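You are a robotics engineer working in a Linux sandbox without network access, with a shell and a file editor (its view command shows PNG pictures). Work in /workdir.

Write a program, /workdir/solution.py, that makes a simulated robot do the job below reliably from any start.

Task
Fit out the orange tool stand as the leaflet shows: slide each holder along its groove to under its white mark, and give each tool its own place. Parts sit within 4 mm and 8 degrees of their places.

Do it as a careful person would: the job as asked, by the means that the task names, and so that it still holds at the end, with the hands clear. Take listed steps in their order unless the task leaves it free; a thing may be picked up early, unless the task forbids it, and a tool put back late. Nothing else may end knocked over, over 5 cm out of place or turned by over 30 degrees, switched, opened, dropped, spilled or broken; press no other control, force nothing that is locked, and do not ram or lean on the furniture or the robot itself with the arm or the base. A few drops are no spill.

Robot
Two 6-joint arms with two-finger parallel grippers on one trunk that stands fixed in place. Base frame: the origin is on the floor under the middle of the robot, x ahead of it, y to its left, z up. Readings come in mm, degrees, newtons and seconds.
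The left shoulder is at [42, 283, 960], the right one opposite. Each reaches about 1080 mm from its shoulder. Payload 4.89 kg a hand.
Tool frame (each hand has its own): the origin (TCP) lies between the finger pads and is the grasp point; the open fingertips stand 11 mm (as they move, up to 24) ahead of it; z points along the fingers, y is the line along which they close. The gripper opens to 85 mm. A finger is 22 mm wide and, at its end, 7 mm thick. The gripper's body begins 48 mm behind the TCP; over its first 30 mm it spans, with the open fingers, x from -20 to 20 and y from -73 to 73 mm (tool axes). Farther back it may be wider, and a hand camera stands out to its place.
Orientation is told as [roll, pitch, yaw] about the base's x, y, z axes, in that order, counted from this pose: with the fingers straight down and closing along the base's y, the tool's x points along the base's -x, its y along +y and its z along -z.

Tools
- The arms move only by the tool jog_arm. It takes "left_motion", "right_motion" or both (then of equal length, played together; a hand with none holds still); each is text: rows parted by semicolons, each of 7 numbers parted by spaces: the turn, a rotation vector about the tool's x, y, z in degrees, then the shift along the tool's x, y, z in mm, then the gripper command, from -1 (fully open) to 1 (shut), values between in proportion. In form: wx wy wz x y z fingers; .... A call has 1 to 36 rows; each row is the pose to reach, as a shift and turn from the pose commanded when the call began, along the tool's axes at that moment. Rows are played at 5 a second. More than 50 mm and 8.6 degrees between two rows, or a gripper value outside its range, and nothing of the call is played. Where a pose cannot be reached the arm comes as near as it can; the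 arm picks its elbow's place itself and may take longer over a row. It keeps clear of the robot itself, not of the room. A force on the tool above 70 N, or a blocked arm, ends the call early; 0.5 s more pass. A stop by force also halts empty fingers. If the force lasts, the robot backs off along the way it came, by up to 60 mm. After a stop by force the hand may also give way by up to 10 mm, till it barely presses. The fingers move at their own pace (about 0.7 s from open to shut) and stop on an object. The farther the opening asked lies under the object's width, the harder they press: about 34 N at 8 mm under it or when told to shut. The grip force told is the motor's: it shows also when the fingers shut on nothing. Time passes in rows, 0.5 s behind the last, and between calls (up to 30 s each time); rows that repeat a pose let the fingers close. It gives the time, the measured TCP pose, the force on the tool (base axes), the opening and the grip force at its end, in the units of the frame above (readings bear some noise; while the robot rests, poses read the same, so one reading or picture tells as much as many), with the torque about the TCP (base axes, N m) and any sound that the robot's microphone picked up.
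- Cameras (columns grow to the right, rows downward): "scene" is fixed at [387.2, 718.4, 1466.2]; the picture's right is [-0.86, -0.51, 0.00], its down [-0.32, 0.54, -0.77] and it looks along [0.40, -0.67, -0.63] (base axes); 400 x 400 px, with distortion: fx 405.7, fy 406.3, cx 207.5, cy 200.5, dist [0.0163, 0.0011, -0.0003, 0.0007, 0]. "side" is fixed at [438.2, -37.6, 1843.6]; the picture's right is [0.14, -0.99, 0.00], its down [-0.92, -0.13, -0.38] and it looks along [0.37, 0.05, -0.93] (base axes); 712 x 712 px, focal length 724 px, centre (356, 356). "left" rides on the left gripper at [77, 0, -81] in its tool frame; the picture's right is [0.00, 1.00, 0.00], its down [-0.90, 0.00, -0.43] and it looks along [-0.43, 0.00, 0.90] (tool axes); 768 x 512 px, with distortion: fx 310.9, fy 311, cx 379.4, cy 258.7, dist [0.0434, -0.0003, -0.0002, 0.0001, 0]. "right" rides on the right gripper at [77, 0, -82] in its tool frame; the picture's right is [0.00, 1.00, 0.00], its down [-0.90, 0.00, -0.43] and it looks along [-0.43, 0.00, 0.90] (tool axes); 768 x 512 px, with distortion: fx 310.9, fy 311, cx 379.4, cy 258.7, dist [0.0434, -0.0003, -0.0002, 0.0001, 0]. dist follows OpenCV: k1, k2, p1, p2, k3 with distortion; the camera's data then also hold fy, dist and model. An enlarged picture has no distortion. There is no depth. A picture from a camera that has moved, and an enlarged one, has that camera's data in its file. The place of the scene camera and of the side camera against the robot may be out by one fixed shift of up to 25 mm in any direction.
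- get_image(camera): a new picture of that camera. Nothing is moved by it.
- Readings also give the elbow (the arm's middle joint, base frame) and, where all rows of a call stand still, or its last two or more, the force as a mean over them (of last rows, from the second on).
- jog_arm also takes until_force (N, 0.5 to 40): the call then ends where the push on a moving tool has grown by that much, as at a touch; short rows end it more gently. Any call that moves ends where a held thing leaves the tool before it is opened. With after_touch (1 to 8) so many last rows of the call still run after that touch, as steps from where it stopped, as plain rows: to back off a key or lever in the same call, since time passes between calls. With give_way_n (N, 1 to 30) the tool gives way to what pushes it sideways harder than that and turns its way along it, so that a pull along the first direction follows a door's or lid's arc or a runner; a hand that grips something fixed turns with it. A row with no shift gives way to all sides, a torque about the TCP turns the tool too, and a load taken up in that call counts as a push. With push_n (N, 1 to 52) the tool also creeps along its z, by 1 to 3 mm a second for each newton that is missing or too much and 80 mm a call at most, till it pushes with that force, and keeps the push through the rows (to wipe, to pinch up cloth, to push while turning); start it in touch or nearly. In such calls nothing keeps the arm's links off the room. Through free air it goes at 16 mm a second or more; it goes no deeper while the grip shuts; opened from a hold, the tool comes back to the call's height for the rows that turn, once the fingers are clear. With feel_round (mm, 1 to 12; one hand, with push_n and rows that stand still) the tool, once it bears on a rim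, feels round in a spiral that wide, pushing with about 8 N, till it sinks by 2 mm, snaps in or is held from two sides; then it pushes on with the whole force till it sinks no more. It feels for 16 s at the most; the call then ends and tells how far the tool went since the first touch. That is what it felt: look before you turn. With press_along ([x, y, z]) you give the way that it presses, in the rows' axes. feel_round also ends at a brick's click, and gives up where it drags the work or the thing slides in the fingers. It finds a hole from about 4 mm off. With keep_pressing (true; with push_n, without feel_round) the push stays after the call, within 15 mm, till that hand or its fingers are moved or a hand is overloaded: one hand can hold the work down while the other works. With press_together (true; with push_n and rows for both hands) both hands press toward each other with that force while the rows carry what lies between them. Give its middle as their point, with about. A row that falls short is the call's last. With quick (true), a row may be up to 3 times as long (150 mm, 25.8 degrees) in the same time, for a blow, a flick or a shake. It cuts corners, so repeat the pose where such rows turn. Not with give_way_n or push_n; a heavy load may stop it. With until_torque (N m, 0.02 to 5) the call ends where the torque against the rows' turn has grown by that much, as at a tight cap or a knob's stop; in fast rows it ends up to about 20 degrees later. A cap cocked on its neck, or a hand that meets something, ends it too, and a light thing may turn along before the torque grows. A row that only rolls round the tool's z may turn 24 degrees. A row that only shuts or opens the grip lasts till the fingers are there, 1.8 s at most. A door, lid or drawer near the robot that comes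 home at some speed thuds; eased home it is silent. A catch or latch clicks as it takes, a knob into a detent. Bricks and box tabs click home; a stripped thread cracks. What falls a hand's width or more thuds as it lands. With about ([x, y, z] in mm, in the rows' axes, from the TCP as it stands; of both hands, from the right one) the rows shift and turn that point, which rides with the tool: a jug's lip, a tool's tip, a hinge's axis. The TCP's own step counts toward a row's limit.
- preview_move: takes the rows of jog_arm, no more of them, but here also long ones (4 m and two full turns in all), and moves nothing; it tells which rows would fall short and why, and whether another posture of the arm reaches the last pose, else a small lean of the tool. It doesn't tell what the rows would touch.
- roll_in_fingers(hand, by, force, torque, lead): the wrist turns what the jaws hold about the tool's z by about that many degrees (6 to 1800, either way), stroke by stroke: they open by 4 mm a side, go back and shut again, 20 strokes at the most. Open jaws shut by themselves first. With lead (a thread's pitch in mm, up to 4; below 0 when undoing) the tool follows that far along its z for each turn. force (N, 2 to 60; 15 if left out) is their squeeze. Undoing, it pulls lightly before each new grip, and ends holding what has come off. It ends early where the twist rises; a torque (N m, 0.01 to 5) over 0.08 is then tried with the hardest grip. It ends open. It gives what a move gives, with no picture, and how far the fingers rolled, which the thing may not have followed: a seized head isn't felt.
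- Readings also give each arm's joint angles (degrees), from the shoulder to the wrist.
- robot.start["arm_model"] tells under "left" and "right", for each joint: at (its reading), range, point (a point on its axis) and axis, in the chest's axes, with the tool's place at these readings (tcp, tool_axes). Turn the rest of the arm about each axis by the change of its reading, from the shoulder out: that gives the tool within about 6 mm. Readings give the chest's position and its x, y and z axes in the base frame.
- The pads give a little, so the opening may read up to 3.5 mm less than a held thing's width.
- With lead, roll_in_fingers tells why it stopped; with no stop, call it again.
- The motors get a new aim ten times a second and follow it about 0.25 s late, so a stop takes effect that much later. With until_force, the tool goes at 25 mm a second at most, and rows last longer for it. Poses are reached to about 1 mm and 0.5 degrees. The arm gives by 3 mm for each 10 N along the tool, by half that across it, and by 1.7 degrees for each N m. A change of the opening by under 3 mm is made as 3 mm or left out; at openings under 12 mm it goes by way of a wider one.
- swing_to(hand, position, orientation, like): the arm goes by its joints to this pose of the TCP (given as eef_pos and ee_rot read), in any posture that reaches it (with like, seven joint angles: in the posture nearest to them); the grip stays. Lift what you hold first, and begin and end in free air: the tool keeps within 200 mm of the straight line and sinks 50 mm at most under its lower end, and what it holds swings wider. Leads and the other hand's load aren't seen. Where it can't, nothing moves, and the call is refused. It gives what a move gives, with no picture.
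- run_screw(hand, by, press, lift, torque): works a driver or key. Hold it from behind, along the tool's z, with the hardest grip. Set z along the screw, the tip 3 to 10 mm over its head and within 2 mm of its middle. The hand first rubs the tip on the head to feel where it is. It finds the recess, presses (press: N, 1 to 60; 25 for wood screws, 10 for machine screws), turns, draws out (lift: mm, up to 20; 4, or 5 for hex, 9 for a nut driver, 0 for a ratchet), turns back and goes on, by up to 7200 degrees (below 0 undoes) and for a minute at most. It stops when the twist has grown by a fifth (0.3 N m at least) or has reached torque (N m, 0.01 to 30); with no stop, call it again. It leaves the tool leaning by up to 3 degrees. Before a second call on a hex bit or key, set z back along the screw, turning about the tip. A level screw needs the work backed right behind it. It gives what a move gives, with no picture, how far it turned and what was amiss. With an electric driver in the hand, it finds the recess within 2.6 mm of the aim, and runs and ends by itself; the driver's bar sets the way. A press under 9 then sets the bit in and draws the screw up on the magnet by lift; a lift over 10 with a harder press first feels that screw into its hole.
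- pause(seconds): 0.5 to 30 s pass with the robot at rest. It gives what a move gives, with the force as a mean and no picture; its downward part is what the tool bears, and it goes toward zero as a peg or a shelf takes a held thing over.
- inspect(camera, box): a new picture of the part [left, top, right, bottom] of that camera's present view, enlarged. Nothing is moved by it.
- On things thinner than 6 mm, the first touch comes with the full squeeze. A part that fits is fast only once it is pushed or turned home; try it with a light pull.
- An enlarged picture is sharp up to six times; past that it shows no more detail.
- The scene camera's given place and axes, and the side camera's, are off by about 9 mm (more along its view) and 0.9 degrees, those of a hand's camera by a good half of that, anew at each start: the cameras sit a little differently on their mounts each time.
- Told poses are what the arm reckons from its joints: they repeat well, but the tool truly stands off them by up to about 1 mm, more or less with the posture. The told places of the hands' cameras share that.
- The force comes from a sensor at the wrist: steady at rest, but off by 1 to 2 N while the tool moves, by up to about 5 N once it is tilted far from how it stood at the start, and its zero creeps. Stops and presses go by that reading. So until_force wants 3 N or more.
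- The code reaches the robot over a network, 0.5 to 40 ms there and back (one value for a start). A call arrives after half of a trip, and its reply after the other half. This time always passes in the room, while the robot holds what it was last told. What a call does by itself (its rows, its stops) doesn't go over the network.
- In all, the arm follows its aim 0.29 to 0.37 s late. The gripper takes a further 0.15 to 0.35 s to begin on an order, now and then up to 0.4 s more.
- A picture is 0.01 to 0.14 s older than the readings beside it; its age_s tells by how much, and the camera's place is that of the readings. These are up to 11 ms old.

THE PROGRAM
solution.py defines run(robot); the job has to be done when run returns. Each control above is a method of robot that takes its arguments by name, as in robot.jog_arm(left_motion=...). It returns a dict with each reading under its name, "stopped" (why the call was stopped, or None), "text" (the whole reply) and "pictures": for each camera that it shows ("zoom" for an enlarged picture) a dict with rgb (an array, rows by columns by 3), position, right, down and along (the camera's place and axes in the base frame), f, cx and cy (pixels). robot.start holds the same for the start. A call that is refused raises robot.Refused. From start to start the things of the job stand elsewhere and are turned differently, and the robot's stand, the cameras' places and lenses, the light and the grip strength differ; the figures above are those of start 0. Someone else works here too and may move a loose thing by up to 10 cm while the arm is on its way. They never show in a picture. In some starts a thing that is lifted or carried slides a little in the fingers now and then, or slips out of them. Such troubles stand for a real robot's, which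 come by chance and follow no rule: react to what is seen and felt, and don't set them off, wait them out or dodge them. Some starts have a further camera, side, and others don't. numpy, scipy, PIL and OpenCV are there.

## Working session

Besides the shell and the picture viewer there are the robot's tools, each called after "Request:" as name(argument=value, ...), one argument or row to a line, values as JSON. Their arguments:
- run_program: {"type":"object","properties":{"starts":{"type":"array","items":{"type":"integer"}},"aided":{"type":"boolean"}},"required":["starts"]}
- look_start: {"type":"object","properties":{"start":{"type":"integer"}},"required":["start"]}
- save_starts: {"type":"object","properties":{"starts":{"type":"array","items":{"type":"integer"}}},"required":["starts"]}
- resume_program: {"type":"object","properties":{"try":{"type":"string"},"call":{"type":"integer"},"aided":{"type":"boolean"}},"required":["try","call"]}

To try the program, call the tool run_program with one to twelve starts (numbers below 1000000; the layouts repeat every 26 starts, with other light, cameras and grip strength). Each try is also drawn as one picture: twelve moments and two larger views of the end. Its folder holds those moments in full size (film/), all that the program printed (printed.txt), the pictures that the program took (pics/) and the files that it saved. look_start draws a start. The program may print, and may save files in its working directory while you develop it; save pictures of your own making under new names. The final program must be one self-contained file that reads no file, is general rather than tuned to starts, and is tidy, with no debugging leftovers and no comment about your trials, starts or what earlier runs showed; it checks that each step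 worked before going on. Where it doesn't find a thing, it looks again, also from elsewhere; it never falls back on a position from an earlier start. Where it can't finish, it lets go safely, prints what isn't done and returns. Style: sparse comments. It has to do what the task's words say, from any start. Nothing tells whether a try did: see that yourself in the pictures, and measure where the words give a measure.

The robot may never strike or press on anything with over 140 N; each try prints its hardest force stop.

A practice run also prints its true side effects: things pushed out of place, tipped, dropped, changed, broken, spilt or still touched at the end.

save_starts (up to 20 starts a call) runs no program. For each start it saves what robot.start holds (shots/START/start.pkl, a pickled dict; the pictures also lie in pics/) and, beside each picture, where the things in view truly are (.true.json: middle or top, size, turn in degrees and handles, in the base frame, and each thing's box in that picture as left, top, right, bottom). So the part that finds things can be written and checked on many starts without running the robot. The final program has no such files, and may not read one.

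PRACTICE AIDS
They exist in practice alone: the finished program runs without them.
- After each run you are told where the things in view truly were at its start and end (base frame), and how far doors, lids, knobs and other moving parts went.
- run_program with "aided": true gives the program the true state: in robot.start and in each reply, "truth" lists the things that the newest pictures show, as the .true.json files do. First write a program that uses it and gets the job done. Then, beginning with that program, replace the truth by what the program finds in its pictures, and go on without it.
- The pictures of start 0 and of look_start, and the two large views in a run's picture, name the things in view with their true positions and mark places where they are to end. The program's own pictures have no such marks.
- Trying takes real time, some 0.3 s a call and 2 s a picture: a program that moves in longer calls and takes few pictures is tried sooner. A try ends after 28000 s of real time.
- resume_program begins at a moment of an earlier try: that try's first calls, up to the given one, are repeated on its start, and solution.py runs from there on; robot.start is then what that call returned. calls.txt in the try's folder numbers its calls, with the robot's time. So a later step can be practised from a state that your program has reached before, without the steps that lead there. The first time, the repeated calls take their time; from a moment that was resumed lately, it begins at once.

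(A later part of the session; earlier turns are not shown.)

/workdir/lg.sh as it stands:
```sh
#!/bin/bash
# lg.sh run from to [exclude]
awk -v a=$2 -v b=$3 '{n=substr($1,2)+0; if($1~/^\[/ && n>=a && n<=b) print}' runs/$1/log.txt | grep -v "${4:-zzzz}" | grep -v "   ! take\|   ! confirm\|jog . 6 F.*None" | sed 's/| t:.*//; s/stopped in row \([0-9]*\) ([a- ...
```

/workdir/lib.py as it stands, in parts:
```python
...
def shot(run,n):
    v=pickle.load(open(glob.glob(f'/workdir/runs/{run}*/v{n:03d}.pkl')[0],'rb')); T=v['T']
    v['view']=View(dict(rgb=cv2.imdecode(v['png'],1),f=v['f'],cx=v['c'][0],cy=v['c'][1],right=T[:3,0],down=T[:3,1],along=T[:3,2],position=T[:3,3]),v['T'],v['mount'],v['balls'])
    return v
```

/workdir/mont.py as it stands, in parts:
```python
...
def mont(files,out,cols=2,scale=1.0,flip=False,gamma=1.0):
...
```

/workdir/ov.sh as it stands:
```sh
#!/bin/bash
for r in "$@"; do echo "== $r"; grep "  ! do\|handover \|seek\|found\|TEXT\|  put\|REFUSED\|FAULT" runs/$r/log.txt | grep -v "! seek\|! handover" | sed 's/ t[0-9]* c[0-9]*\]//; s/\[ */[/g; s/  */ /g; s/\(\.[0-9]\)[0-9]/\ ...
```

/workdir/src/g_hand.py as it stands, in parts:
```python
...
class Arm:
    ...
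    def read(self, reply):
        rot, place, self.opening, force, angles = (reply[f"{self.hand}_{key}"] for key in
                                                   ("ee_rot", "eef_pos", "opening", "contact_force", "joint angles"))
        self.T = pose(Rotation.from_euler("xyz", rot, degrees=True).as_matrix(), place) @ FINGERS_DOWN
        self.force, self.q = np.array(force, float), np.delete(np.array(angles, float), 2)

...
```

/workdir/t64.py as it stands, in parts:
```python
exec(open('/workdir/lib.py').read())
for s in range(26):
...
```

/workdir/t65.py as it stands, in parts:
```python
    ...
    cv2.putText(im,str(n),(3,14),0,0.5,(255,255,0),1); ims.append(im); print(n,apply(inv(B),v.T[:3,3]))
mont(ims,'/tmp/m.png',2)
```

```bash
cd /workdir; ./ov.sh 042_start151; ./lg.sh 042_start151 80 240 "   find" | cut -c1-150
```

```text
== 042_start151
58 put cork block [657 -356 753];117 put walnut rack [685 141 765];171 put silver centre [662 154 779];231 !silver centre does not go in;238 put silver centre [666 -373 779];254 !walnut rack is not on the stand;262 found walnut rack [-28 148 49];279 put beech rack [672 140 765];487 ! do there is no way to take the walnut rack to its place;487 ! do there is no way to take the walnut rack to its place;
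[81 look 23 r
[81 board [0.83 -0.55 0.39] 0.77/230
[81 holder pocket 0.7 1 0.75 best 0.75/167
[81 check pocket [-0. 0.7 0. ] [0.7 0. ] 0.75/167
[81 DO cork block
[81 take cork block right cost 1.7 w 50 z [-0.17 0.69 -0.71] x [-0.17 0.69 0.71]
[83 look 24 r
[83 confirm cork block [0.48 -1.24 0.08 0.47 -0.55 0.61] 0.80
[90 grasped right 50.0 [0.5 -0.3 0.6]
[90 held 50.0 [0.5 -0.3 0.6]
[90 bring
[91 at z [0.72 -0. -0.69] x [-0.69 0. -0.72]
[92 look 25 r
[92 hold [-0.09 -0.13 0.91 0.56 -0.09 -0.27] 2 0.85 best 0.85/141
[92 board [-0.85 0.17 0.52] 0.75/401
[92 holder pocket 0.1 1 0.76 best 0.76/109
[95 jog r 3 F [1.5 1.7 0.4] op 50.0 None 
[96 jog r 5 F [1.3 2.2 0.5] op 50.0 None 
[97 jog r 3 F [1.7 2. 1.8] op 50.0 stop 8
[97 let_go cork block [-24.7 -124.45 50.38]
[101 look 26 r
[101 board [-0.42 0.04 0.59] 0.73/421
[101 holder pocket 0.3 1 0.71 best 0.71/100
[101 check cork block [-1.21 0.48 -0.37] [1.35 2.49] 0.83/86
[101 DO walnut rack
[101 take walnut rack right cost 0.9 w 44.0 z [0.18 0.19 -0.97] x [0.66 0.71 0.26]
[103 look 27 r
[103 confirm walnut rack [0.39 0.46 -0.01 0.32 0.61 1.3 ] 0.91
[110 grasped right 44.0 [0.4 0.1 -1.2]
[110 held 44.0 [0.4 0.1 -1.2]
[111 look 28 r
[111 hold [0.24 -0.54 -0.61 -0.08 0.04 -0.56] 2 0.93 best 0.93/224
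[111 set_down
[113 look 29 r
[113 hold [0.22 0.06 0.05 -0.04 -0.04 0.16] 2 0.92 best 0.92/228
[114 jog r 5 F [-0.1 -0.3 0. ] op 44.0 None 
[115 jog r 3 F [0.6 -0.5 1.6] op 44.0 stop 16
[115 let_go walnut rack [-181.98 307.36 0.98]
[117 put walnut rack [685.7 141.02 765.52] [0. 0. 54.73 -182.24 307.51 0. ]
[117 take walnut rack left cost 1.9 w 44.0 z [0.41 -0.29 -0.87] x [-0.71 0.5 -0.5 ]
[120 look 30 l
[120 confirm walnut rack [-0.12 -0.09 -0.16 0.23 -0.89 -0.36] 0.71
[127 grasped left 44.0 [0.4 -1.1 -2. ]
[127 held 44.0 [0.4 -1.1 -2. ]
[127 bring
[128 at z [-0.04 -0.5 -0.86] x [-0.03 0.86 -0.5 ]
[129 look 31 l
[129 hold [1.11 0.09 0.05 -1.17 0.28 0.71] 2 0.72 best 0.72/136
[129 board [-0.43 0.43 -0.59] 0.52/125
[131 look 32 l
[131 hold [-0.06 0.13 0.03 -0.17 -0.04 0.2 ] 2 0.69 best 0.69/135
[131 board [0. 0. 0.] 0.40/105
[134 feel [-0.1 -64.5 0.6] 13 s [0.5 -0.6 -2.4]
[135 look 33 l
[135 hold [0.07 0.21 0.24 0.03 0.08 -0.09] 38 0.61 best 0.62/126
[135 board [-0.77 0.85 0.09] 0.44/131
[135 true True [-1.09 -60.13 1.67] [0.17 3.05 -0.22]
[136 look 34 l
[136 hold [0.02 -0.03 -0. 0.07 -0.01 -0.05] 38 0.64 best 0.64/125
[136 board [-0.8 0.78 0.13] 0.43/130
[137 jog l 12 F [0.2 -0.6 -1.9] op 44.0 None 
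[137 let_go walnut rack [-3.02 210.35 91.96]
[141 look 35 l
[141 board [-0.77 0.41 -0.5 ] 0.44/201
[141 holder walnut rack 175.2 1 0.71 best 0.71/167
[141 check walnut rack [-0. 175.2 0. ] [175.2 0. ] 0.71/167
[141 push walnut rack [-0.08 -175.2 -0.01]
[146 jog l 12 F [1.7 -1.1 -0.2] op 0.0 None 
[147 jog l 12 F [2.1 -1. -1. ] op 0.0 None 
[149 pushed [-0.08 -174.97 -0.01]
[151 look 36 l
[151 board [-0.68 0.33 0.44] 0.72/476
[151 holder walnut rack -0.2 1 0.78 best 0.78/199
[151 check walnut rack [-0. -0.16 -0. ] [0.16 0. ] 0.78/199
[151 DO silver centre
[151 take silver centre right cost 9.5 w 13.2 z [0.81 -0.14 -0.57] x [0.56 -0.09 0.82]
[155 look 37 r
[155 confirm silver centre [0.05 0.04 0.71 0.03 0.08 0.04] 0.81
[162 grasped right 13.2 [2.4 2.2 -1.1]
[162 held 13.2 [2.4 2.2 -1.1]
[163 look 38 r
[163 hold [0.29 6.35 0.12 -1.92 -0.09 -0.69] 2 0.48 best 0.81/53
[163 set_down
[167 look 39 r
[167 hold [-0.16 -3.1 -0.19 0.69 -0.01 0. ] 2 0.81 best 0.85/49
[168 jog r 5 F [1.3 1.1 0.2] op 13.2 None 
[169 jog r 3 F [1.7 2.2 2. ] op 13.2 stop 15
[169 let_go silver centre [-215.98 306.25 1.17]
[171 put silver centre [662.46 154.7 779.76] [0. 0. 67.83 -216.37 305.8 0. ]
[171 take silver centre right cost 1.3 w 24.0 z [0.19 0.46 -0.87] x [-0.33 -0.8 -0.5 ]
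[174 look 40 r
[174 confirm silver centre [-0.09 0.46 0.41 0.84 -1.02 0.22] 0.83
[181 grasped right 23.9 [0.8 1.1 -1. ]
[181 held 23.9 [0.8 1.1 -1. ]
[181 bring
[182 at z [0.53 0. -0.85] x [-0.85 -0. -0.53]
[183 look 41 r
[183 hold [0.43 -0.75 0.06 1.18 -0.13 -1.99] 2 0.83 best 0.83/83
[183 board [-0.4 -0.45 0.61] 0.75/772
[183 holder walnut rack None 14 0.33 best 0.36/215
[183 board [-0.4 -0.45 0.61] 0.75/772
[186 jog r 3 F [0.9 1.8 -0.8] op 23.9 None 
[187 jog r 5 F [1. 1.3 -1. ] op 23.9 None 
[188 jog r 3 F [0.6 1.1 -1.1] op 23.9 None 
[190 look 42 r
[190 hold [0.3 0.26 -0.12 -0.69 0.26 1.27] 2 0.84 best 0.84/82
[190 board [-0.54 -0.66 0.7 ] 0.75/769
[190 holder walnut rack None 14 0.36 best 0.38/217
[190 board [-0.54 -0.66 0.7 ] 0.75/769
[193 jog r 3 F [0.8 1.3 -1. ] op 23.9 None 
[194 jog r 5 F [0.7 1. -0.5] op 23.9 None 
[195 jog r 3 F [1.2 0.8 -0.5] op 23.9 None 
[197 look 43 r
[197 hold [0.11 -0.03 -0. 0.03 0.11 0.01] 2 0.84 best 0.84/82
[197 board [-0.55 -0.61 0.78] 0.75/770
[197 holder walnut rack None 14 0.37 best 0.38/217
[197 board [-0.55 -0.61 0.78] 0.75/770
[200 jog r 3 F [0.8 1.4 -1. ] op 23.9 None 
[201 jog r 5 F [0.9 1.6 -0.9] op 23.9 None 
[202 jog r 3 F [0.6 1.5 -1. ] op 23.9 None 
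[204 look 44 r
[204 hold [-0.22 -0.26 0.49 0.64 -0.29 -1.2 ] 2 0.84 best 0.84/83
[204 board [-0.47 -0.45 0.53] 0.76/770
[204 holder walnut rack None 14 0.37 best 0.39/216
[204 board [-0.47 -0.45 0.53] 0.76/770
[207 jog r 3 F [1. 1.8 -0.8] op 23.9 None 
[208 jog r 5 F [1.4 1.9 -0.5] op 23.9 None 
[209 jog r 3 F [0.9 1.2 -0.2] op 23.9 None 
[211 look 45 r
[211 hold [0.27 0.29 -0.2 -0.75 0.26 1.49] 2 0.84 best 0.84/81
[211 board [-0.48 -0.51 0.56] 0.76/763
[211 holder walnut rack None 14 0.38 best 0.40/216
[211 board [-0.48 -0.51 0.56] 0.76/763
[214 jog r 3 F [1.1 1.6 -1. ] op 23.9 None 
[215 jog r 5 F [0.8 1.2 -0.8] op 23.9 None 
[216 jog r 3 F [0.9 1.9 -1. ] op 23.9 None 
[218 look 46 r
[218 hold [0.04 0.03 -0.03 -0.01 0.05 -0.04] 2 0.83 best 0.83/83
[218 board [-0.53 -0.59 0.79] 0.75/765
[218 holder walnut rack None 14 0.37 best 0.39/216
[218 board [-0.53 -0.59 0.79] 0.75/765
[221 jog r 3 F [1.1 1.3 -0.6] op 23.9 None 
[222 jog r 5 F [0.8 1.4 -0.4] op 23.9 None 
[223 jog r 3 F [0.9 1.7 -0.4] op 23.9 None 
[225 look 47 r
[225 hold [0.05 0.03 0.01 0.02 0.01 -0.09] 2 0.82 best 0.82/82
[225 board [-0.31 -0.57 0.67] 0.75/768
[225 holder walnut rack None 14 0.37 best 0.39/216
[225 board [-0.31 -0.57 0.67] 0.75/768
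[228 jog r 3 F [1.2 1.7 -0.7] op 23.9 None 
[229 jog r 5 F [0.5 1.8 -0.4] op 23.9 None 
[230 jog r 3 F [1.3 1.7 -0.7] op 23.9 None 
[231 ! do the silver centre does not go in
[232 look 48 r
[232 hold [-0. 0.08 0.13 -0.15 -0.05 0.19] 2 0.83 best 0.83/83
[232 set_down
[234 look 49 r
[234 hold [-0. -0.27 0.16 0.31 -0.02 -0.8 ] 2 0.91 best 0.91/84
[235 jog r 5 F [1. 0.9 -1. ] op 23.9 None 
[236 jog r 3 F [1.6 1. 1.1] op 23.9 stop 15
[236 let_go silver centre [-211.47 -223.48 1.1 ]
[238 put silver centre [666.62 -373.73 779.73] [-0. 0. -30.43 -211.97 -222.63 0. ]
[238 DO silver centre
[240 look 50 r
[240 board [-0.26 0.01 0.98] 0.76/529
[240 holder walnut rack None 14 0.43 best 0.44/157
```

View /workdir/runs/042_start151/film.png

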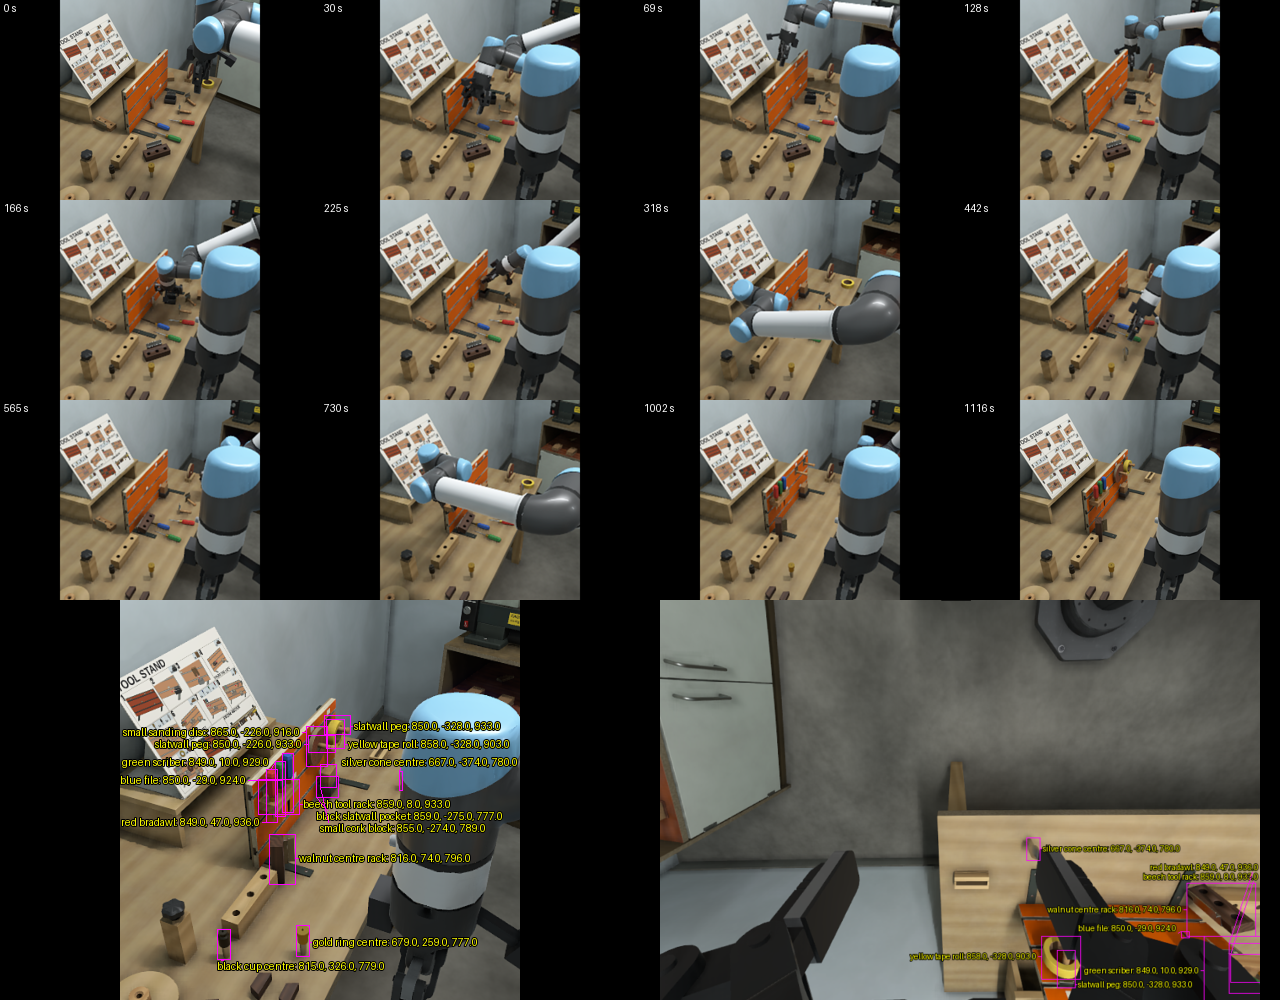

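```bash
cd /workdir; ./lg.sh 042_start151 240 300 "   find\|jog" | cut -c1-150; cat > t71.py <<'EOF'
exec(open('/workdir/lib.py').read())
run=sys.argv[1]; ims=[]
for n in map(int,sys.argv[2:]):
    v=shot(run,n)['view']; im=(255*(v.rgb[...,::-1]/255.)**0.7).astype(np.uint8)[::-1,::-1].copy(); im=cv2.resize(im,None,fx=0.8,fy=0.8,interpolation=cv2.INTER_AREA)
    cv2.putText(im,str(n),(3,14),0,0.5,(255,255,0),1); ims.append(im)
mont(ims,'/tmp/m.png',2)
EOF
python3 t71.py 042_start151 36 37 38 41 50 52
```

```text
[240 look 50 r
[240 board [-0.26 0.01 0.98] 0.76/529
[240 holder walnut rack None 14 0.43 best 0.44/157
[242 look 51 r
[242 board [-0.42 -0.13 0.48] 0.80/571
[242 holder walnut rack 28.7 14 0.29 best 0.53/239
[242 check walnut rack [-0. 28.69 -0. ] [28.69 0. ] 0.43/158
[242 push walnut rack [-0.01 -28.69 -0. ]
[248 pushed [-0.01 -28.66 -0. ]
[250 look 52 r
[250 board [-0.28 0.17 0.96] 0.78/514
[250 holder walnut rack None 14 0.26 best 0.27/226
[252 look 53 r
[252 board [-0.15 -0.29 0.8 ] 0.79/684
[252 holder walnut rack None 14 0.17 best 0.31/243
[254 look 54 r
[254 board [-0.35 -0.07 0.62] 0.84/817
[254 holder walnut rack None 14 0.34 best 0.41/220
[254 ! check the walnut rack is not on the stand
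[254 ! do the walnut rack is not on the stand
[254 DO beech rack
[254 seek walnut rack
[256 look 55 r
[258 look 56 r
[260 look 57 r
[262 look 58 r
[262 found walnut rack [840.24 -4.65 758.87] [174.62 5.52 27.88 -28.69 148.96 49.36]
[262 take beech rack left cost 7.1 w 44.0 z [0.22 -0.27 -0.94] x [-0.97 0.08 -0.25]
[265 look 59 l
[265 confirm beech rack [-0.26 0.52 -0.31 -1.26 0.53 0.11] 0.77
[272 grasped left 46.1 [0.5 -1.1 -2.2]
[272 held 46.1 [0.5 -1.1 -2.2]
[273 look 60 l
[273 hold [-12.86 -0.6 1.7 -1.26 -4.09 2.65] 38 0.22 best 0.71/152
[273 set_down
[275 look 61 l
[275 hold [-0.77 0.7 -0.3 0.32 -0.24 -0.64] 2 0.73 best 0.73/180
[277 let_go beech rack [-213.72 309.26 0.01]
[279 put beech rack [672.23 140.39 765.51] [-0. -0. 111.11 -213.38 309.07 0. ]
[279 take beech rack left cost 2.0 w 44.0 z [0.24 0.09 -0.97] x [0.9 0.35 0.26]
[282 look 62 l
[282 confirm beech rack [-0.24 0.05 0.66 0.22 1.46 0.25] 0.90
[289 grasped left 43.5 [0.2 -1.1 -0.8]
[289 held 43.5 [0.2 -1.1 -0.8]
[289 bring
[291 at z [-0.05 -0.26 -0.96] x [0.01 -0.97 0.26]
[292 look 63 l
[292 hold [0.31 -0.01 -0.1 0.12 0.21 0.38] 2 0.87 best 0.88/212
[292 board [-0.65 0.32 -0.09] 0.50/125
[294 look 64 l
[294 hold [-0. -0.03 0.03 0.04 -0.04 0.06] 2 0.87 best 0.88/216
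[294 board [0. 0. 0.] 0.28/43
[297 feel [-0.3 -61.8 -0.3] 13 s [-1.2 0.4 -1. ]
[298 look 65 l
[298 hold [0.49 -0.17 0.14 0.05 0.09 -0.07] 2 0.88 best 0.88/166
[298 board [-0.7 0.53 0.19] 0.60/92
[298 true True [-1.12 -58.15 0.98] [0.19 2.69 -0.07]
[299 look 66 l
[299 hold [0.02 -0.01 0.01 0.01 -0. -0.01] 2 0.88 best 0.88/166
[299 board [-0.7 0.53 0.2 ] 0.59/92
[300 let_go beech rack [-3.19 198.06 170.23]
```

View /tmp/m.png

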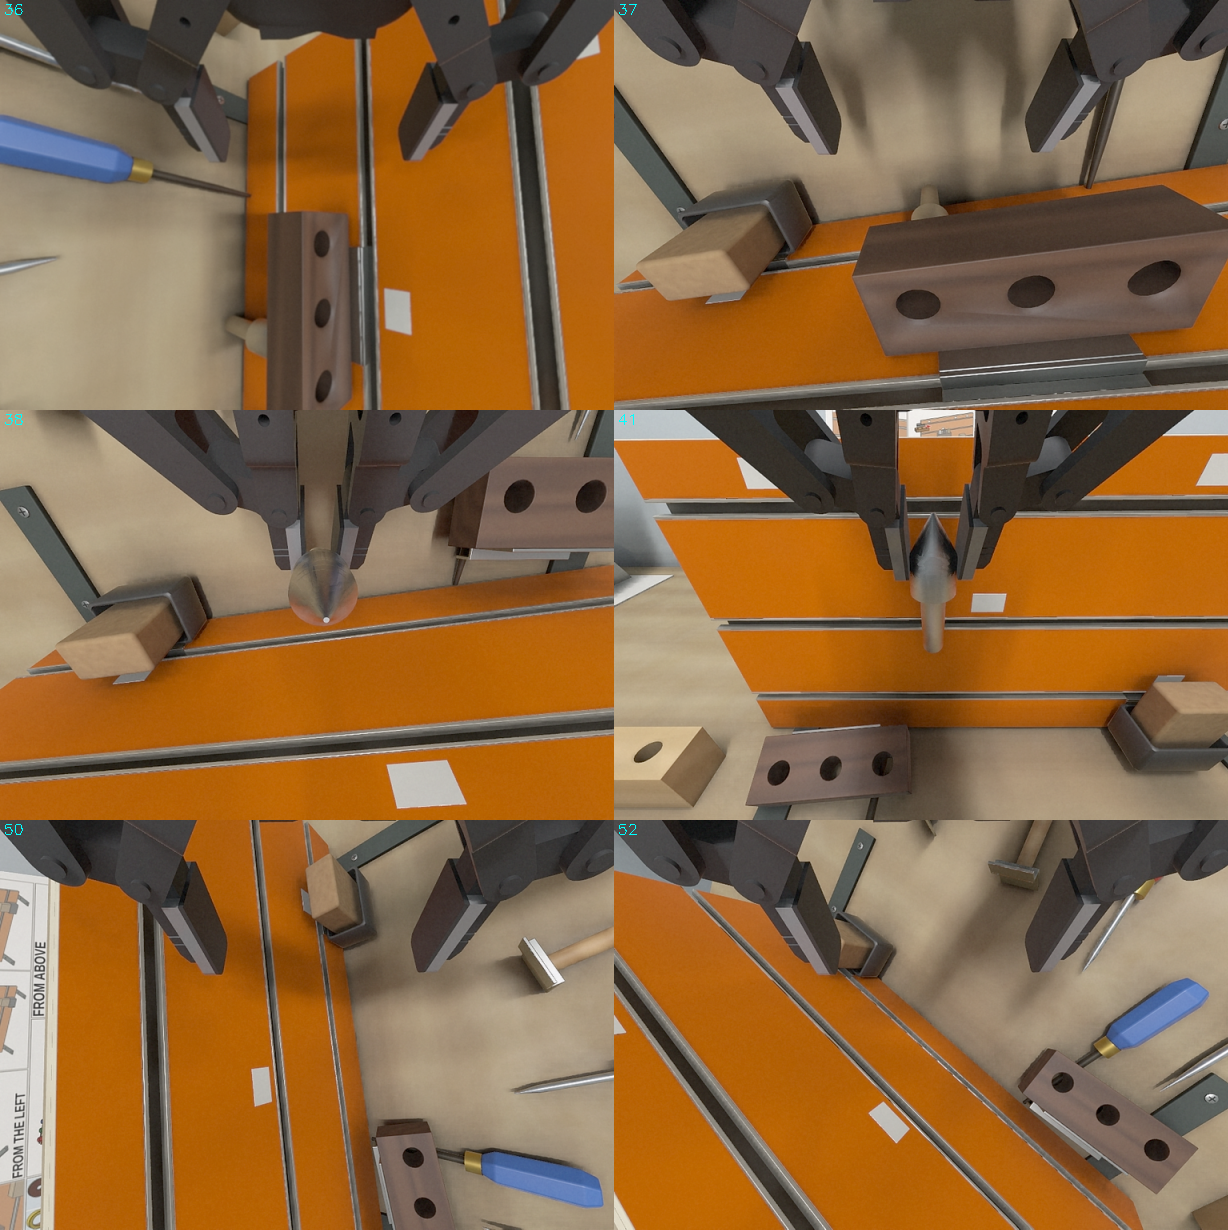

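```bash
cd /workdir; grep -c OK /tmp/t70.txt; grep -v " OK " /tmp/t70.txt | cut -c1-260; tail -3 /tmp/t70.txt | cut -c1-200; pgrep -af t70; sed -n 95,231p src/a_geom.py
```

```text
84
15 gold centre [-77 344] -> [-121  283] 3s OK gold:l2
15 tape [  52 -344] -> [ -21 -303] 4s OK tape:r2
15 tape [  52 -344] -> [  15 -286] 4s OK tape:l2
    axis = np.cross(a, b)
    if norm(axis) < 1e-9:
        axis = np.cross(a, EX if abs(a[0]) < 0.9 else EY)
    return turn(unit(axis), angle(a, b))


# ---------------------------------------------------------------- shapes

class Solid:
    """A convex body with its faces, its edges and a bounding box or cylinder."""

    def __init__(self, points, frame=np.eye(4), round_=False):
        local = np.asarray(points, float)
        self.corners = apply(frame, local)
        hull = ConvexHull(self.corners)
        faces = hull.equations
        self.planes = np.unique(faces.round(3), axis=0)
        self.edges = []
        for i, (triangle, others) in enumerate(zip(hull.simplices, hull.neighbors)):
            for k, j in enumerate(others):
                if j > i and faces[i, :3] @ faces[j, :3] < 0.9999:
                    self.edges.append((*np.delete(triangle, k), faces[i, :3], faces[j, :3]))
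        low, high = local.min(0), local.max(0)
        self.frame, self.half, self.round = frame @ shift((low + high) / 2), (high - low) / 2, round_
        if round_:
            self.half[:2] = self.half[:2].max()


def box(x, y, z, frame=np.eye(4)):
    return Solid(list(itertools.product(x, y, z)), frame)


def ring(radius, z, sides=24):
    a = np.arange(sides) * 2 * np.pi / sides
    return np.c_[radius * np.cos(a), radius * np.sin(a), np.full(sides, float(z))]


def lathe(*profile, sides=24, frame=np.eye(4)):
    return Solid(np.vstack([ring(r, z, sides) for r, z in profile]), frame, True)


def outline(x, y, z, radius):
    """A level rectangle with rounded corners."""
    points = []
    for k, (i, j) in enumerate([(1, 1), (0, 1), (0, 0), (1, 0)]):
        a = np.radians(90 * k + np.linspace(0, 90, 5))
        middle = np.array([x[i] - radius * (2 * i - 1), y[j] - radius * (2 * j - 1), z])
        points.append(middle + radius * np.c_[np.cos(a), np.sin(a), 0 * a])
    return np.vstack(points)


class Shape:
    """Convex solids and closed lines on their faces, sampled along the edges. Plain solids show no edges;
    the lines of an orange shape run clockwise round its orange."""

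    def __init__(self, solids, lines=(), spacing=3.0, plain=(), orange=False):
        self.solids, self.orange = list(solids) + list(plain), orange
        corners, edges = [], []
        for solid in solids:
            edges += [(a + len(corners), b + len(corners), m, n) for a, b, m, n in solid.edges]
            corners += list(solid.corners)
        for points, normal in lines:
            k = len(corners)
            count = len(points)
            edges += [(k + i, k + (i + 1) % count, normal, normal) for i in range(count - (count == 2))]
            corners += list(points)
        self.corners = np.array(corners, float)
        self.extent = np.vstack([s.corners for s in self.solids])
        self.low, self.high = self.extent.min(0), self.extent.max(0)
        self.middle = (self.low + self.high) / 2
        self.radius = norm(self.extent - self.middle).max()
        if not edges:
            return
        a, b, m, n = (np.array(column) for column in zip(*edges))
        length = norm(self.corners[b] - self.corners[a])
        count = np.ceil(length / spacing).astype(int)
        edge = np.repeat(np.arange(len(a)), count)
        self.share = np.concatenate([(np.arange(c) + 0.5) / c for c in count])[:, None]
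        self.ends = a[edge], b[edge]
        self.points = self.corners[a[edge]] * (1 - self.share) + self.corners[b[edge]] * self.share
        self.along = unit(self.corners[b] - self.corners[a])[edge]
        self.normals = m[edge].astype(float), n[edge].astype(float)
        bend = np.sum(m * n, axis=1)[edge]
        self.sharp = (bend < 0.8) | (bend > 0.99999)
        self.weight = (length / count)[edge] / spacing
        m, n = self.normals
        buried = np.minimum(self.height(self.points + 0.2 * m - 0.1 * n), self.height(self.points + 0.2 * n - 0.1 * m))
        self.weight[buried < 0] = 0

    def height(self, points):
        """Signed distance from the solids' faces."""
        return np.min([np.max(points @ s.planes[:, :3].T + s.planes[:, 3], axis=-1) for s in self.solids], axis=0)

    def distance(self, points):
        """Signed distance from the solids' bounds."""
        least = np.inf
        for solid in self.solids:
            local = np.abs((points - solid.frame[:3, 3]) @ solid.frame[:3, :3])
            if solid.round:
                local[..., 0] = local[..., 1] = np.hypot(local[..., 0], local[..., 1])
            out = (local - solid.half)[..., int(solid.round):]
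            least = np.minimum(least, norm(np.maximum(out, 0)) + np.minimum(out.max(axis=-1), 0))
        return least

    def balls(self):
        """Rows of x, y, z and radius that fill the solids."""
        rows = []
        for solid in self.solids:
            r = np.clip(solid.half.min(), 3.5, 13)
            span = np.maximum(solid.half - 0.8 * r, 0) * (solid.half > 1.05 * r)
            grid = np.array(list(itertools.product(*(np.linspace(-s, s, int(np.ceil(1.3 * s / r)) + 1) for s in span))))
            if solid.round:
                grid[:, :2] *= np.minimum(span[0] / np.maximum(norm(grid[:, :2]), 1e-6), 1)[:, None]
            rows.append(np.c_[apply(solid.frame, grid), np.full(len(grid), r)])
        return np.vstack(rows)

    def hides(self, eye, points, slack=0.4):
        """Which points lie behind or inside this shape, seen from eye (all in its own frame)."""
        hidden = np.zeros(len(points), bool)
        rays = points - eye
        reach = np.clip(rays @ (self.middle - eye) / np.sum(rays * rays, axis=1), 0, 1)
        near = np.flatnonzero(norm(eye + reach[:, None] * rays - self.middle) < self.radius)
        for solid in self.solids if len(near) else ():
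            start = solid.planes[:, :3] @ eye + solid.planes[:, 3] + slack
            rate = rays[near] @ solid.planes[:, :3].T
            rate[np.abs(rate) < 1e-9] = 1e-9
            t = -start / rate
            enter = np.where(rate < 0, t, 0).max(axis=1)
            leave = np.where(rate > 0, t, 1).min(axis=1)
            hidden[near] |= np.maximum(enter, 0) < np.minimum(leave, 1)
        return hidden

    def visible(self, eye):
        """Indices of the edge samples that show from eye."""
        a, b = (np.sum((eye - self.points) * n, axis=1) > 0 for n in self.normals)
        index = np.flatnonzero(np.where(self.sharp, a | b, a ^ b) & (self.weight > 0))
        return index[~self.hides(eye, self.points[index])]
```

```bash
cd /workdir; cat src/g_hand.py; ./ov.sh 042_start141 042_start147 042_start149 042_start152 042_start153 042_start130 042_start132 042_start133 042_start170; grep -h "TEXT" runs/042_*/log.txt | cut -c1-200
```

```text
# ---------------------------------------------------------------- moving

class Trouble(Exception):
    """A step did not go as planned. weight is what that takes from the patience with the step."""
    weight = 1


class Dropped(Trouble):
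    weight = 0.6


class Missed(Trouble):
    pass


class Moved(Trouble):
    weight = 0.4


class Stuck(Trouble):
    weight = 3


STRIDE = np.array([14, 14, 9, 5, 5, 3.0])


class Arm:
    """One arm: its readings, the pose it was last told, its camera and what it holds."""

    def __init__(self, robot, hand, rng):
        self.robot, self.hand, self.rng = robot, hand, rng
        self.mount, self.asked = np.eye(4), WIDE_OPEN
        self.other = self.load = self.hold = self.pick = None
        self.read(robot.start)
        self.aim = self.T
        self.side, self.rest = FLIP[hand][1, 1], self.q

    def read(self, reply):
        rot, place, self.opening, force, angles = (reply[f"{self.hand}_{key}"] for key in
                                                   ("ee_rot", "eef_pos", "opening", "contact_force", "joint angles"))
        self.T = pose(Rotation.from_euler("xyz", rot, degrees=True).as_matrix(), place) @ FINGERS_DOWN
        self.force, self.q = np.array(force, float), np.delete(np.array(angles, float), 2)

    @property
    def parked(self):
        return np.abs(self.q - self.rest).max() < 3

    def look(self):
        """An undistorted picture of the camera's whole view."""
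        rows, columns = self.robot.start["pictures"][self.hand]["rgb"].shape[:2]
        reply = self.robot.inspect(camera=self.hand, box=[0, 0, columns, rows])
        balls = [arm.balls(arm.q[None], arm.opening)[0] for arm in (self, self.other)]
        return View(reply["pictures"]["zoom"], self.T, self.mount, np.vstack([balls[0][:-3], balls[1]]))

    def play(self, poses, **options):
        """Takes the tool through the poses. Returns False if it was stopped on the way."""
        while poses:
            back, rows = inv(self.aim), []
            for T in poses[:36]:
                if apart(self.aim, T)[1] > 150:
                    break
                step = back @ T
                numbers = *np.degrees(rotvec(step)), *step[:3, 3], 1 - 2 * self.asked / WIDE_OPEN
                rows.append(" ".join(f"{number:.4f}" for number in numbers))
            reply = self.robot.jog_arm(**{self.hand + "_motion": ";".join(rows)}, **options)
            if not self.arrived(reply, poses[len(rows) - 1]):
                return False
            poses = poses[len(rows):]
        return True

    def arrived(self, reply, T):
        self.read(reply)
        distance, degrees = apart(T, self.T)
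        there = not reply["stopped"] and distance < 8 and degrees < 4
        self.aim = T if there else self.T
        if self.load and self.pick.width > THIN and self.opening < self.asked + 2.5:
            raise Dropped(f"the {self.load.name} left the fingers")
        return there

    def unbend(self, q):
        """Swings by the joints to q, just past the straight wrist that the tool's poses cannot lead through."""
        T = tool_poses(self.hand, q)[0]
        turns = Rotation.from_matrix((T @ inv(FINGERS_DOWN))[:3, :3]).as_euler("xyz", degrees=True)
        try:
            reply = self.robot.swing_to(hand=self.hand, position=T[:3, 3].tolist(), orientation=turns.tolist(),
                                        like=np.insert(q, 2, 0).tolist())
        except self.robot.Refused:
            return False
        return self.arrived(reply, T)

    def grip(self, opening):
        self.asked = float(np.clip(opening, 0, WIDE_OPEN))
        self.play([self.aim])

    def line(self, T, step=40.0, **options):
        distance, degrees = apart(self.aim, T)
        return self.play(blend(self.aim, T, int(max(distance / step, degrees / min(step, 7))) + 1) + [T], **options)

    def reach(self, T):
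        """Goes straight to a pose and makes up for what the arm falls short by."""
        if self.line(T) and sum(apart(T, self.T)) > 0.3:
            self.aim = self.T
            self.play([T, T])

    def feel(self, direction):
        """Presses lightly along a direction, feels round for an opening and goes into it."""
        self.play([self.aim], push_n=3, feel_round=4, press_along=(direction @ self.aim[:3, :3]).tolist())
        self.aim = self.T

    def balls(self, q, opening, load=None):
        """The arm, the balls of a load in the tool's frame, and the gripper, for rows of joint angles."""
        T = tool_poses(self.hand, q)
        carried = [] if load is None else [moved(T, load)]
        return np.concatenate([arm_balls(self.hand, q), *carried, moved(T, gripper(opening))], axis=1)

    def own_gap(self, balls, other_q):
        """How far these balls keep from the trunk, the arm's own links and the other arm."""
        other = self.other.balls(other_q[None], WIDE_OPEN)
        return np.min([(balls[:, 20:, 0] - balls[:, 20:, 3]).min(axis=1) - 200,
                       3 * ball_gaps(balls[:, -3:], balls[:, :24]) + 35,
                       3 * ball_gaps(balls[:, -31:-3], balls[:, :20]) - 30,
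                       ball_gaps(balls[:, LINKS], other[:, LINKS]) - 35], axis=0)

    def clearance(self, q, bodies):
        load = moved(self.hold, self.load.model.balls) if self.load else None
        balls = self.balls(q, max(self.opening, self.asked), load)
        return np.minimum(gaps(balls, bodies).min(axis=1, initial=FAR), self.own_gap(balls, self.other.q))

    def way(self, goal, bodies, allowed=None):
        """Joint angles to pass on a free way to goal, or None. allowed tells where the tool may go."""
        ends = np.array([self.q, goal])
        tips, room = tool_poses(self.hand, ends)[:, :3, 3], self.clearance(ends, bodies)

        def free(q):
            places = tool_poses(self.hand, q)[:, :3, 3]
            away = norm(places[:, None] - tips)
            good = self.clearance(q, bodies) > np.minimum((room - 1 + 0.12 * away).min(axis=1), 16)
            return good if allowed is None else good & (allowed(places) | (away.min(axis=1) < 60))

        def free_between(a, b):
            q, change = np.linspace(a, b, int(norm((b - a) * STRIDE) / 14) + 3), np.abs(b - a)
            return (a[4] * b[4] > 0 or change[4] > 0.6 * change.max()) and free(q[::4]).all() and free(q).all()

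        def shortened(nodes):
            way, i = [], 0
            while i < len(nodes) - 1:
                i = next(j for j in range(len(nodes) - 1, i, -1) if j == i + 1 or free_between(nodes[i], nodes[j]))
                way.append(nodes[i])
            return way

        if free_between(*ends):
            return [goal]
        nodes, known = ends, {}
        for count in 400, 800, 1600, 1600:
            share = np.clip(self.rng.uniform(-0.3, 1.3, (count, 1)), 0, 1)
            straight, size = ends[0] + share * (ends[1] - ends[0]), self.rng.uniform(0.05, 1, (count, 1))
            T = tool_poses(self.hand, straight)
            T[:, :3, 3] += size * self.rng.uniform((-350, -250, -40), (120, 250, 350), (count, 3))
            turns = Rotation.from_rotvec(0.25 * size * self.rng.normal(size=(count, 3)))
            T[:, :3, :3] = turns.as_matrix() @ T[:, :3, :3]
            q = joints(self.hand, T, np.sign(straight[:, 4]))
            if ends[0, 4] * ends[1, 4] < 0:
                near = np.c_[q[:, :3], straight[::-1, 3], np.full(count, 30), straight[::-1, 5]][:count // 4]
                q = np.vstack([q[count // 4:], near, near * (1, 1, 1, 1, -1, 1)])
            q = q[~np.isnan(q[:, 0])]
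            nodes = np.vstack([nodes, q[free(q)]])
            length = cdist(nodes * STRIDE, nodes * STRIDE)
            cost = (length + 20) ** 2 * (length <= np.sort(length, axis=1)[:, min(40, len(nodes) - 1), None])
            for _ in range(150):
                for (i, j), good in known.items():
                    if not good:
                        cost[i, j] = cost[j, i] = 0
                before, path = dijkstra(cost, False, 0, return_predecessors=True)[1], [1]
                while path[-1] > 0:
                    path.append(before[path[-1]])
                if path[-1] < 0:
                    break
                edges = list(zip(path, path[1:]))
                known.update({(i, j): free_between(nodes[i], nodes[j]) for i, j in edges if (i, j) not in known})
                if all(known[edge] for edge in edges):
                    return shortened(nodes[path[::-1]])
        return None

    def travel(self, goal, bodies, allowed=None):
        """Goes through free air to the joint angles goal."""
        way = self.way(goal, bodies, allowed)
        if way is None:
            raise Trouble("there is no free way for the arm")
        nodes = [self.q]
        for a, b in zip([self.q] + way, way):
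            if a[4] * b[4] < 0:
                bend = LEAST_BEND * np.sign(a[4])
                before, after = (a + (b - a) * (a[4] - side * bend) / (a[4] - b[4]) for side in (1, -1))
                if not (self.follow(nodes + [before]) and self.unbend(after)):
                    raise Trouble("the wrist did not swing over")
                nodes = [self.q]
            nodes.append(b)
        if not self.follow(nodes):
            raise Trouble("the arm was stopped on its way")
        self.aim = self.T

    def follow(self, nodes):
        """Takes the joints straight from node to node, slowing down at each."""
        poses, self.aim = [], self.T
        for a, b in zip(nodes, nodes[1:]):
            share = np.linspace(0, 1, 41)
            fine = tool_poses(self.hand, a + share[:, None] * (b - a))
            least = np.abs(b - a).max() / 400 + 1e-6
            time = np.cumsum([0] + [max(d / 45, r / 7.7, least) for d, r in map(apart, fine, fine[1:])])
            steps = np.r_[0.4, np.ones(int(time[-1])), 0.5, 0.15]
            share = np.interp(np.cumsum(steps) / steps.sum() * time[-1], time, share)
            poses += list(tool_poses(self.hand, a + share[:, None] * (b - a)))
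        return self.play(poses + poses[-1:])
== 042_start141
53 put cork block [661 -115 753];72 put inner peg [989 -435 762];172 put gold centre [660 -249 777];252 put beech rack [691 247 765];
== 042_start147
50 put pocket [653 -271 765];75 !cork block has moved;115 put silver centre [660 -196 779];230 put beech rack [664 122 765];346 put inner peg [693 108 762];
== 042_start149
51 put cork block [996 -396 754];68 put pocket [654 -202 765];
== 042_start152
51 put tape [659 -438 751];167 put black centre [685 -294 779];228 put beech rack [678 291 765];418 found disc [-96 -365 54];
== 042_start153
51 put cork block [714 -195 753];178 !fingers missed the green tool;188 found green tool [-156 148 10];202 found green tool [-202 129 10];219 put green tool [738 369 750];222 !silver centre is gone;240 found silver centre [-111 288 11];243 !green tool has moved;263 put green tool [699 -95 750];
== 042_start130
50 put cork block [993 -385 753];67 put outer peg [670 -69 763];114 !walnut rack has moved;224 found silver centre [-248 79 11];261 put beech rack [705 330 765];
== 042_start132
54 put black centre [656 30 780];70 put outer peg [931 -287 763];86 put pocket [651 -126 766];376 found outer peg [-153 -113 15];392 put outer peg [672 60 753];
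== 042_start133
53 put pocket [712 -251 765];
== 042_start170
50 put cork block [702 -223 753];172 found black centre [-123 391 0];
```

```bash
cd /workdir; grep -n "def gaps" -B22 -A32 src/c_arm.py
```

```text
108-    radii = np.concatenate([np.full(n, r) for _, _, n, r in links])
109-    return np.dstack([centres * np.diag(FLIP[hand])[:3], np.tile(radii, (len(q), 1))])
110-
111-
112-LINKS = np.r_[:33, -9:0]  # an arm's balls without those of the load and the fingers
113-
114-
115-def ball_gaps(a, b):
116-    """The least gap between two sets of balls, for each of a stack of them."""
117-    return (norm(a[..., None, :3] - b[..., None, :, :3]) - a[..., None, 3] - b[..., None, :, 3]).min(axis=(-1, -2))
118-
119-
120-FAR = 30.0
121-
122-
123-class Body:
124-    """A shape and, once it has been seen, its pose in the base frame."""
125-
126-    def __init__(self, name, shape, T=None):
127-        self.name, self.shape, self.T = name, shape, T
128-
129-
130:def gaps(balls, bodies):
131-    """For each of a stack of ball sets, its gap to each body, up to FAR."""
132-    result = np.full((len(balls), len(bodies)), FAR)
133-    if not balls.size:
134-        return result
135-    reach = balls[..., 3:] + FAR
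136-    low, high = balls[..., :3] - reach, balls[..., :3] + reach
137-    lowest, highest = low.min(axis=1), high.max(axis=1)
138-    for k, body in enumerate(bodies):
139-        extent = apply(body.T, body.shape.extent)
140-        a, b = extent.min(0), extent.max(0)
141-        rows = np.flatnonzero(np.all((lowest < b) & (highest > a), axis=1))
142-        if len(rows):
143-            i, j = np.nonzero(low[rows, :, 2] < b[2])
144-            i = rows[i]
145-            near = np.all((low[i, j] < b) & (high[i, j] > a), axis=1)
146-            i, j = i[near], j[near]
147-            np.minimum.at(result[:, k], i, body.shape.distance(apply(inv(body.T), balls[i, j, :3])) - balls[i, j, 3])
148-    return result
```

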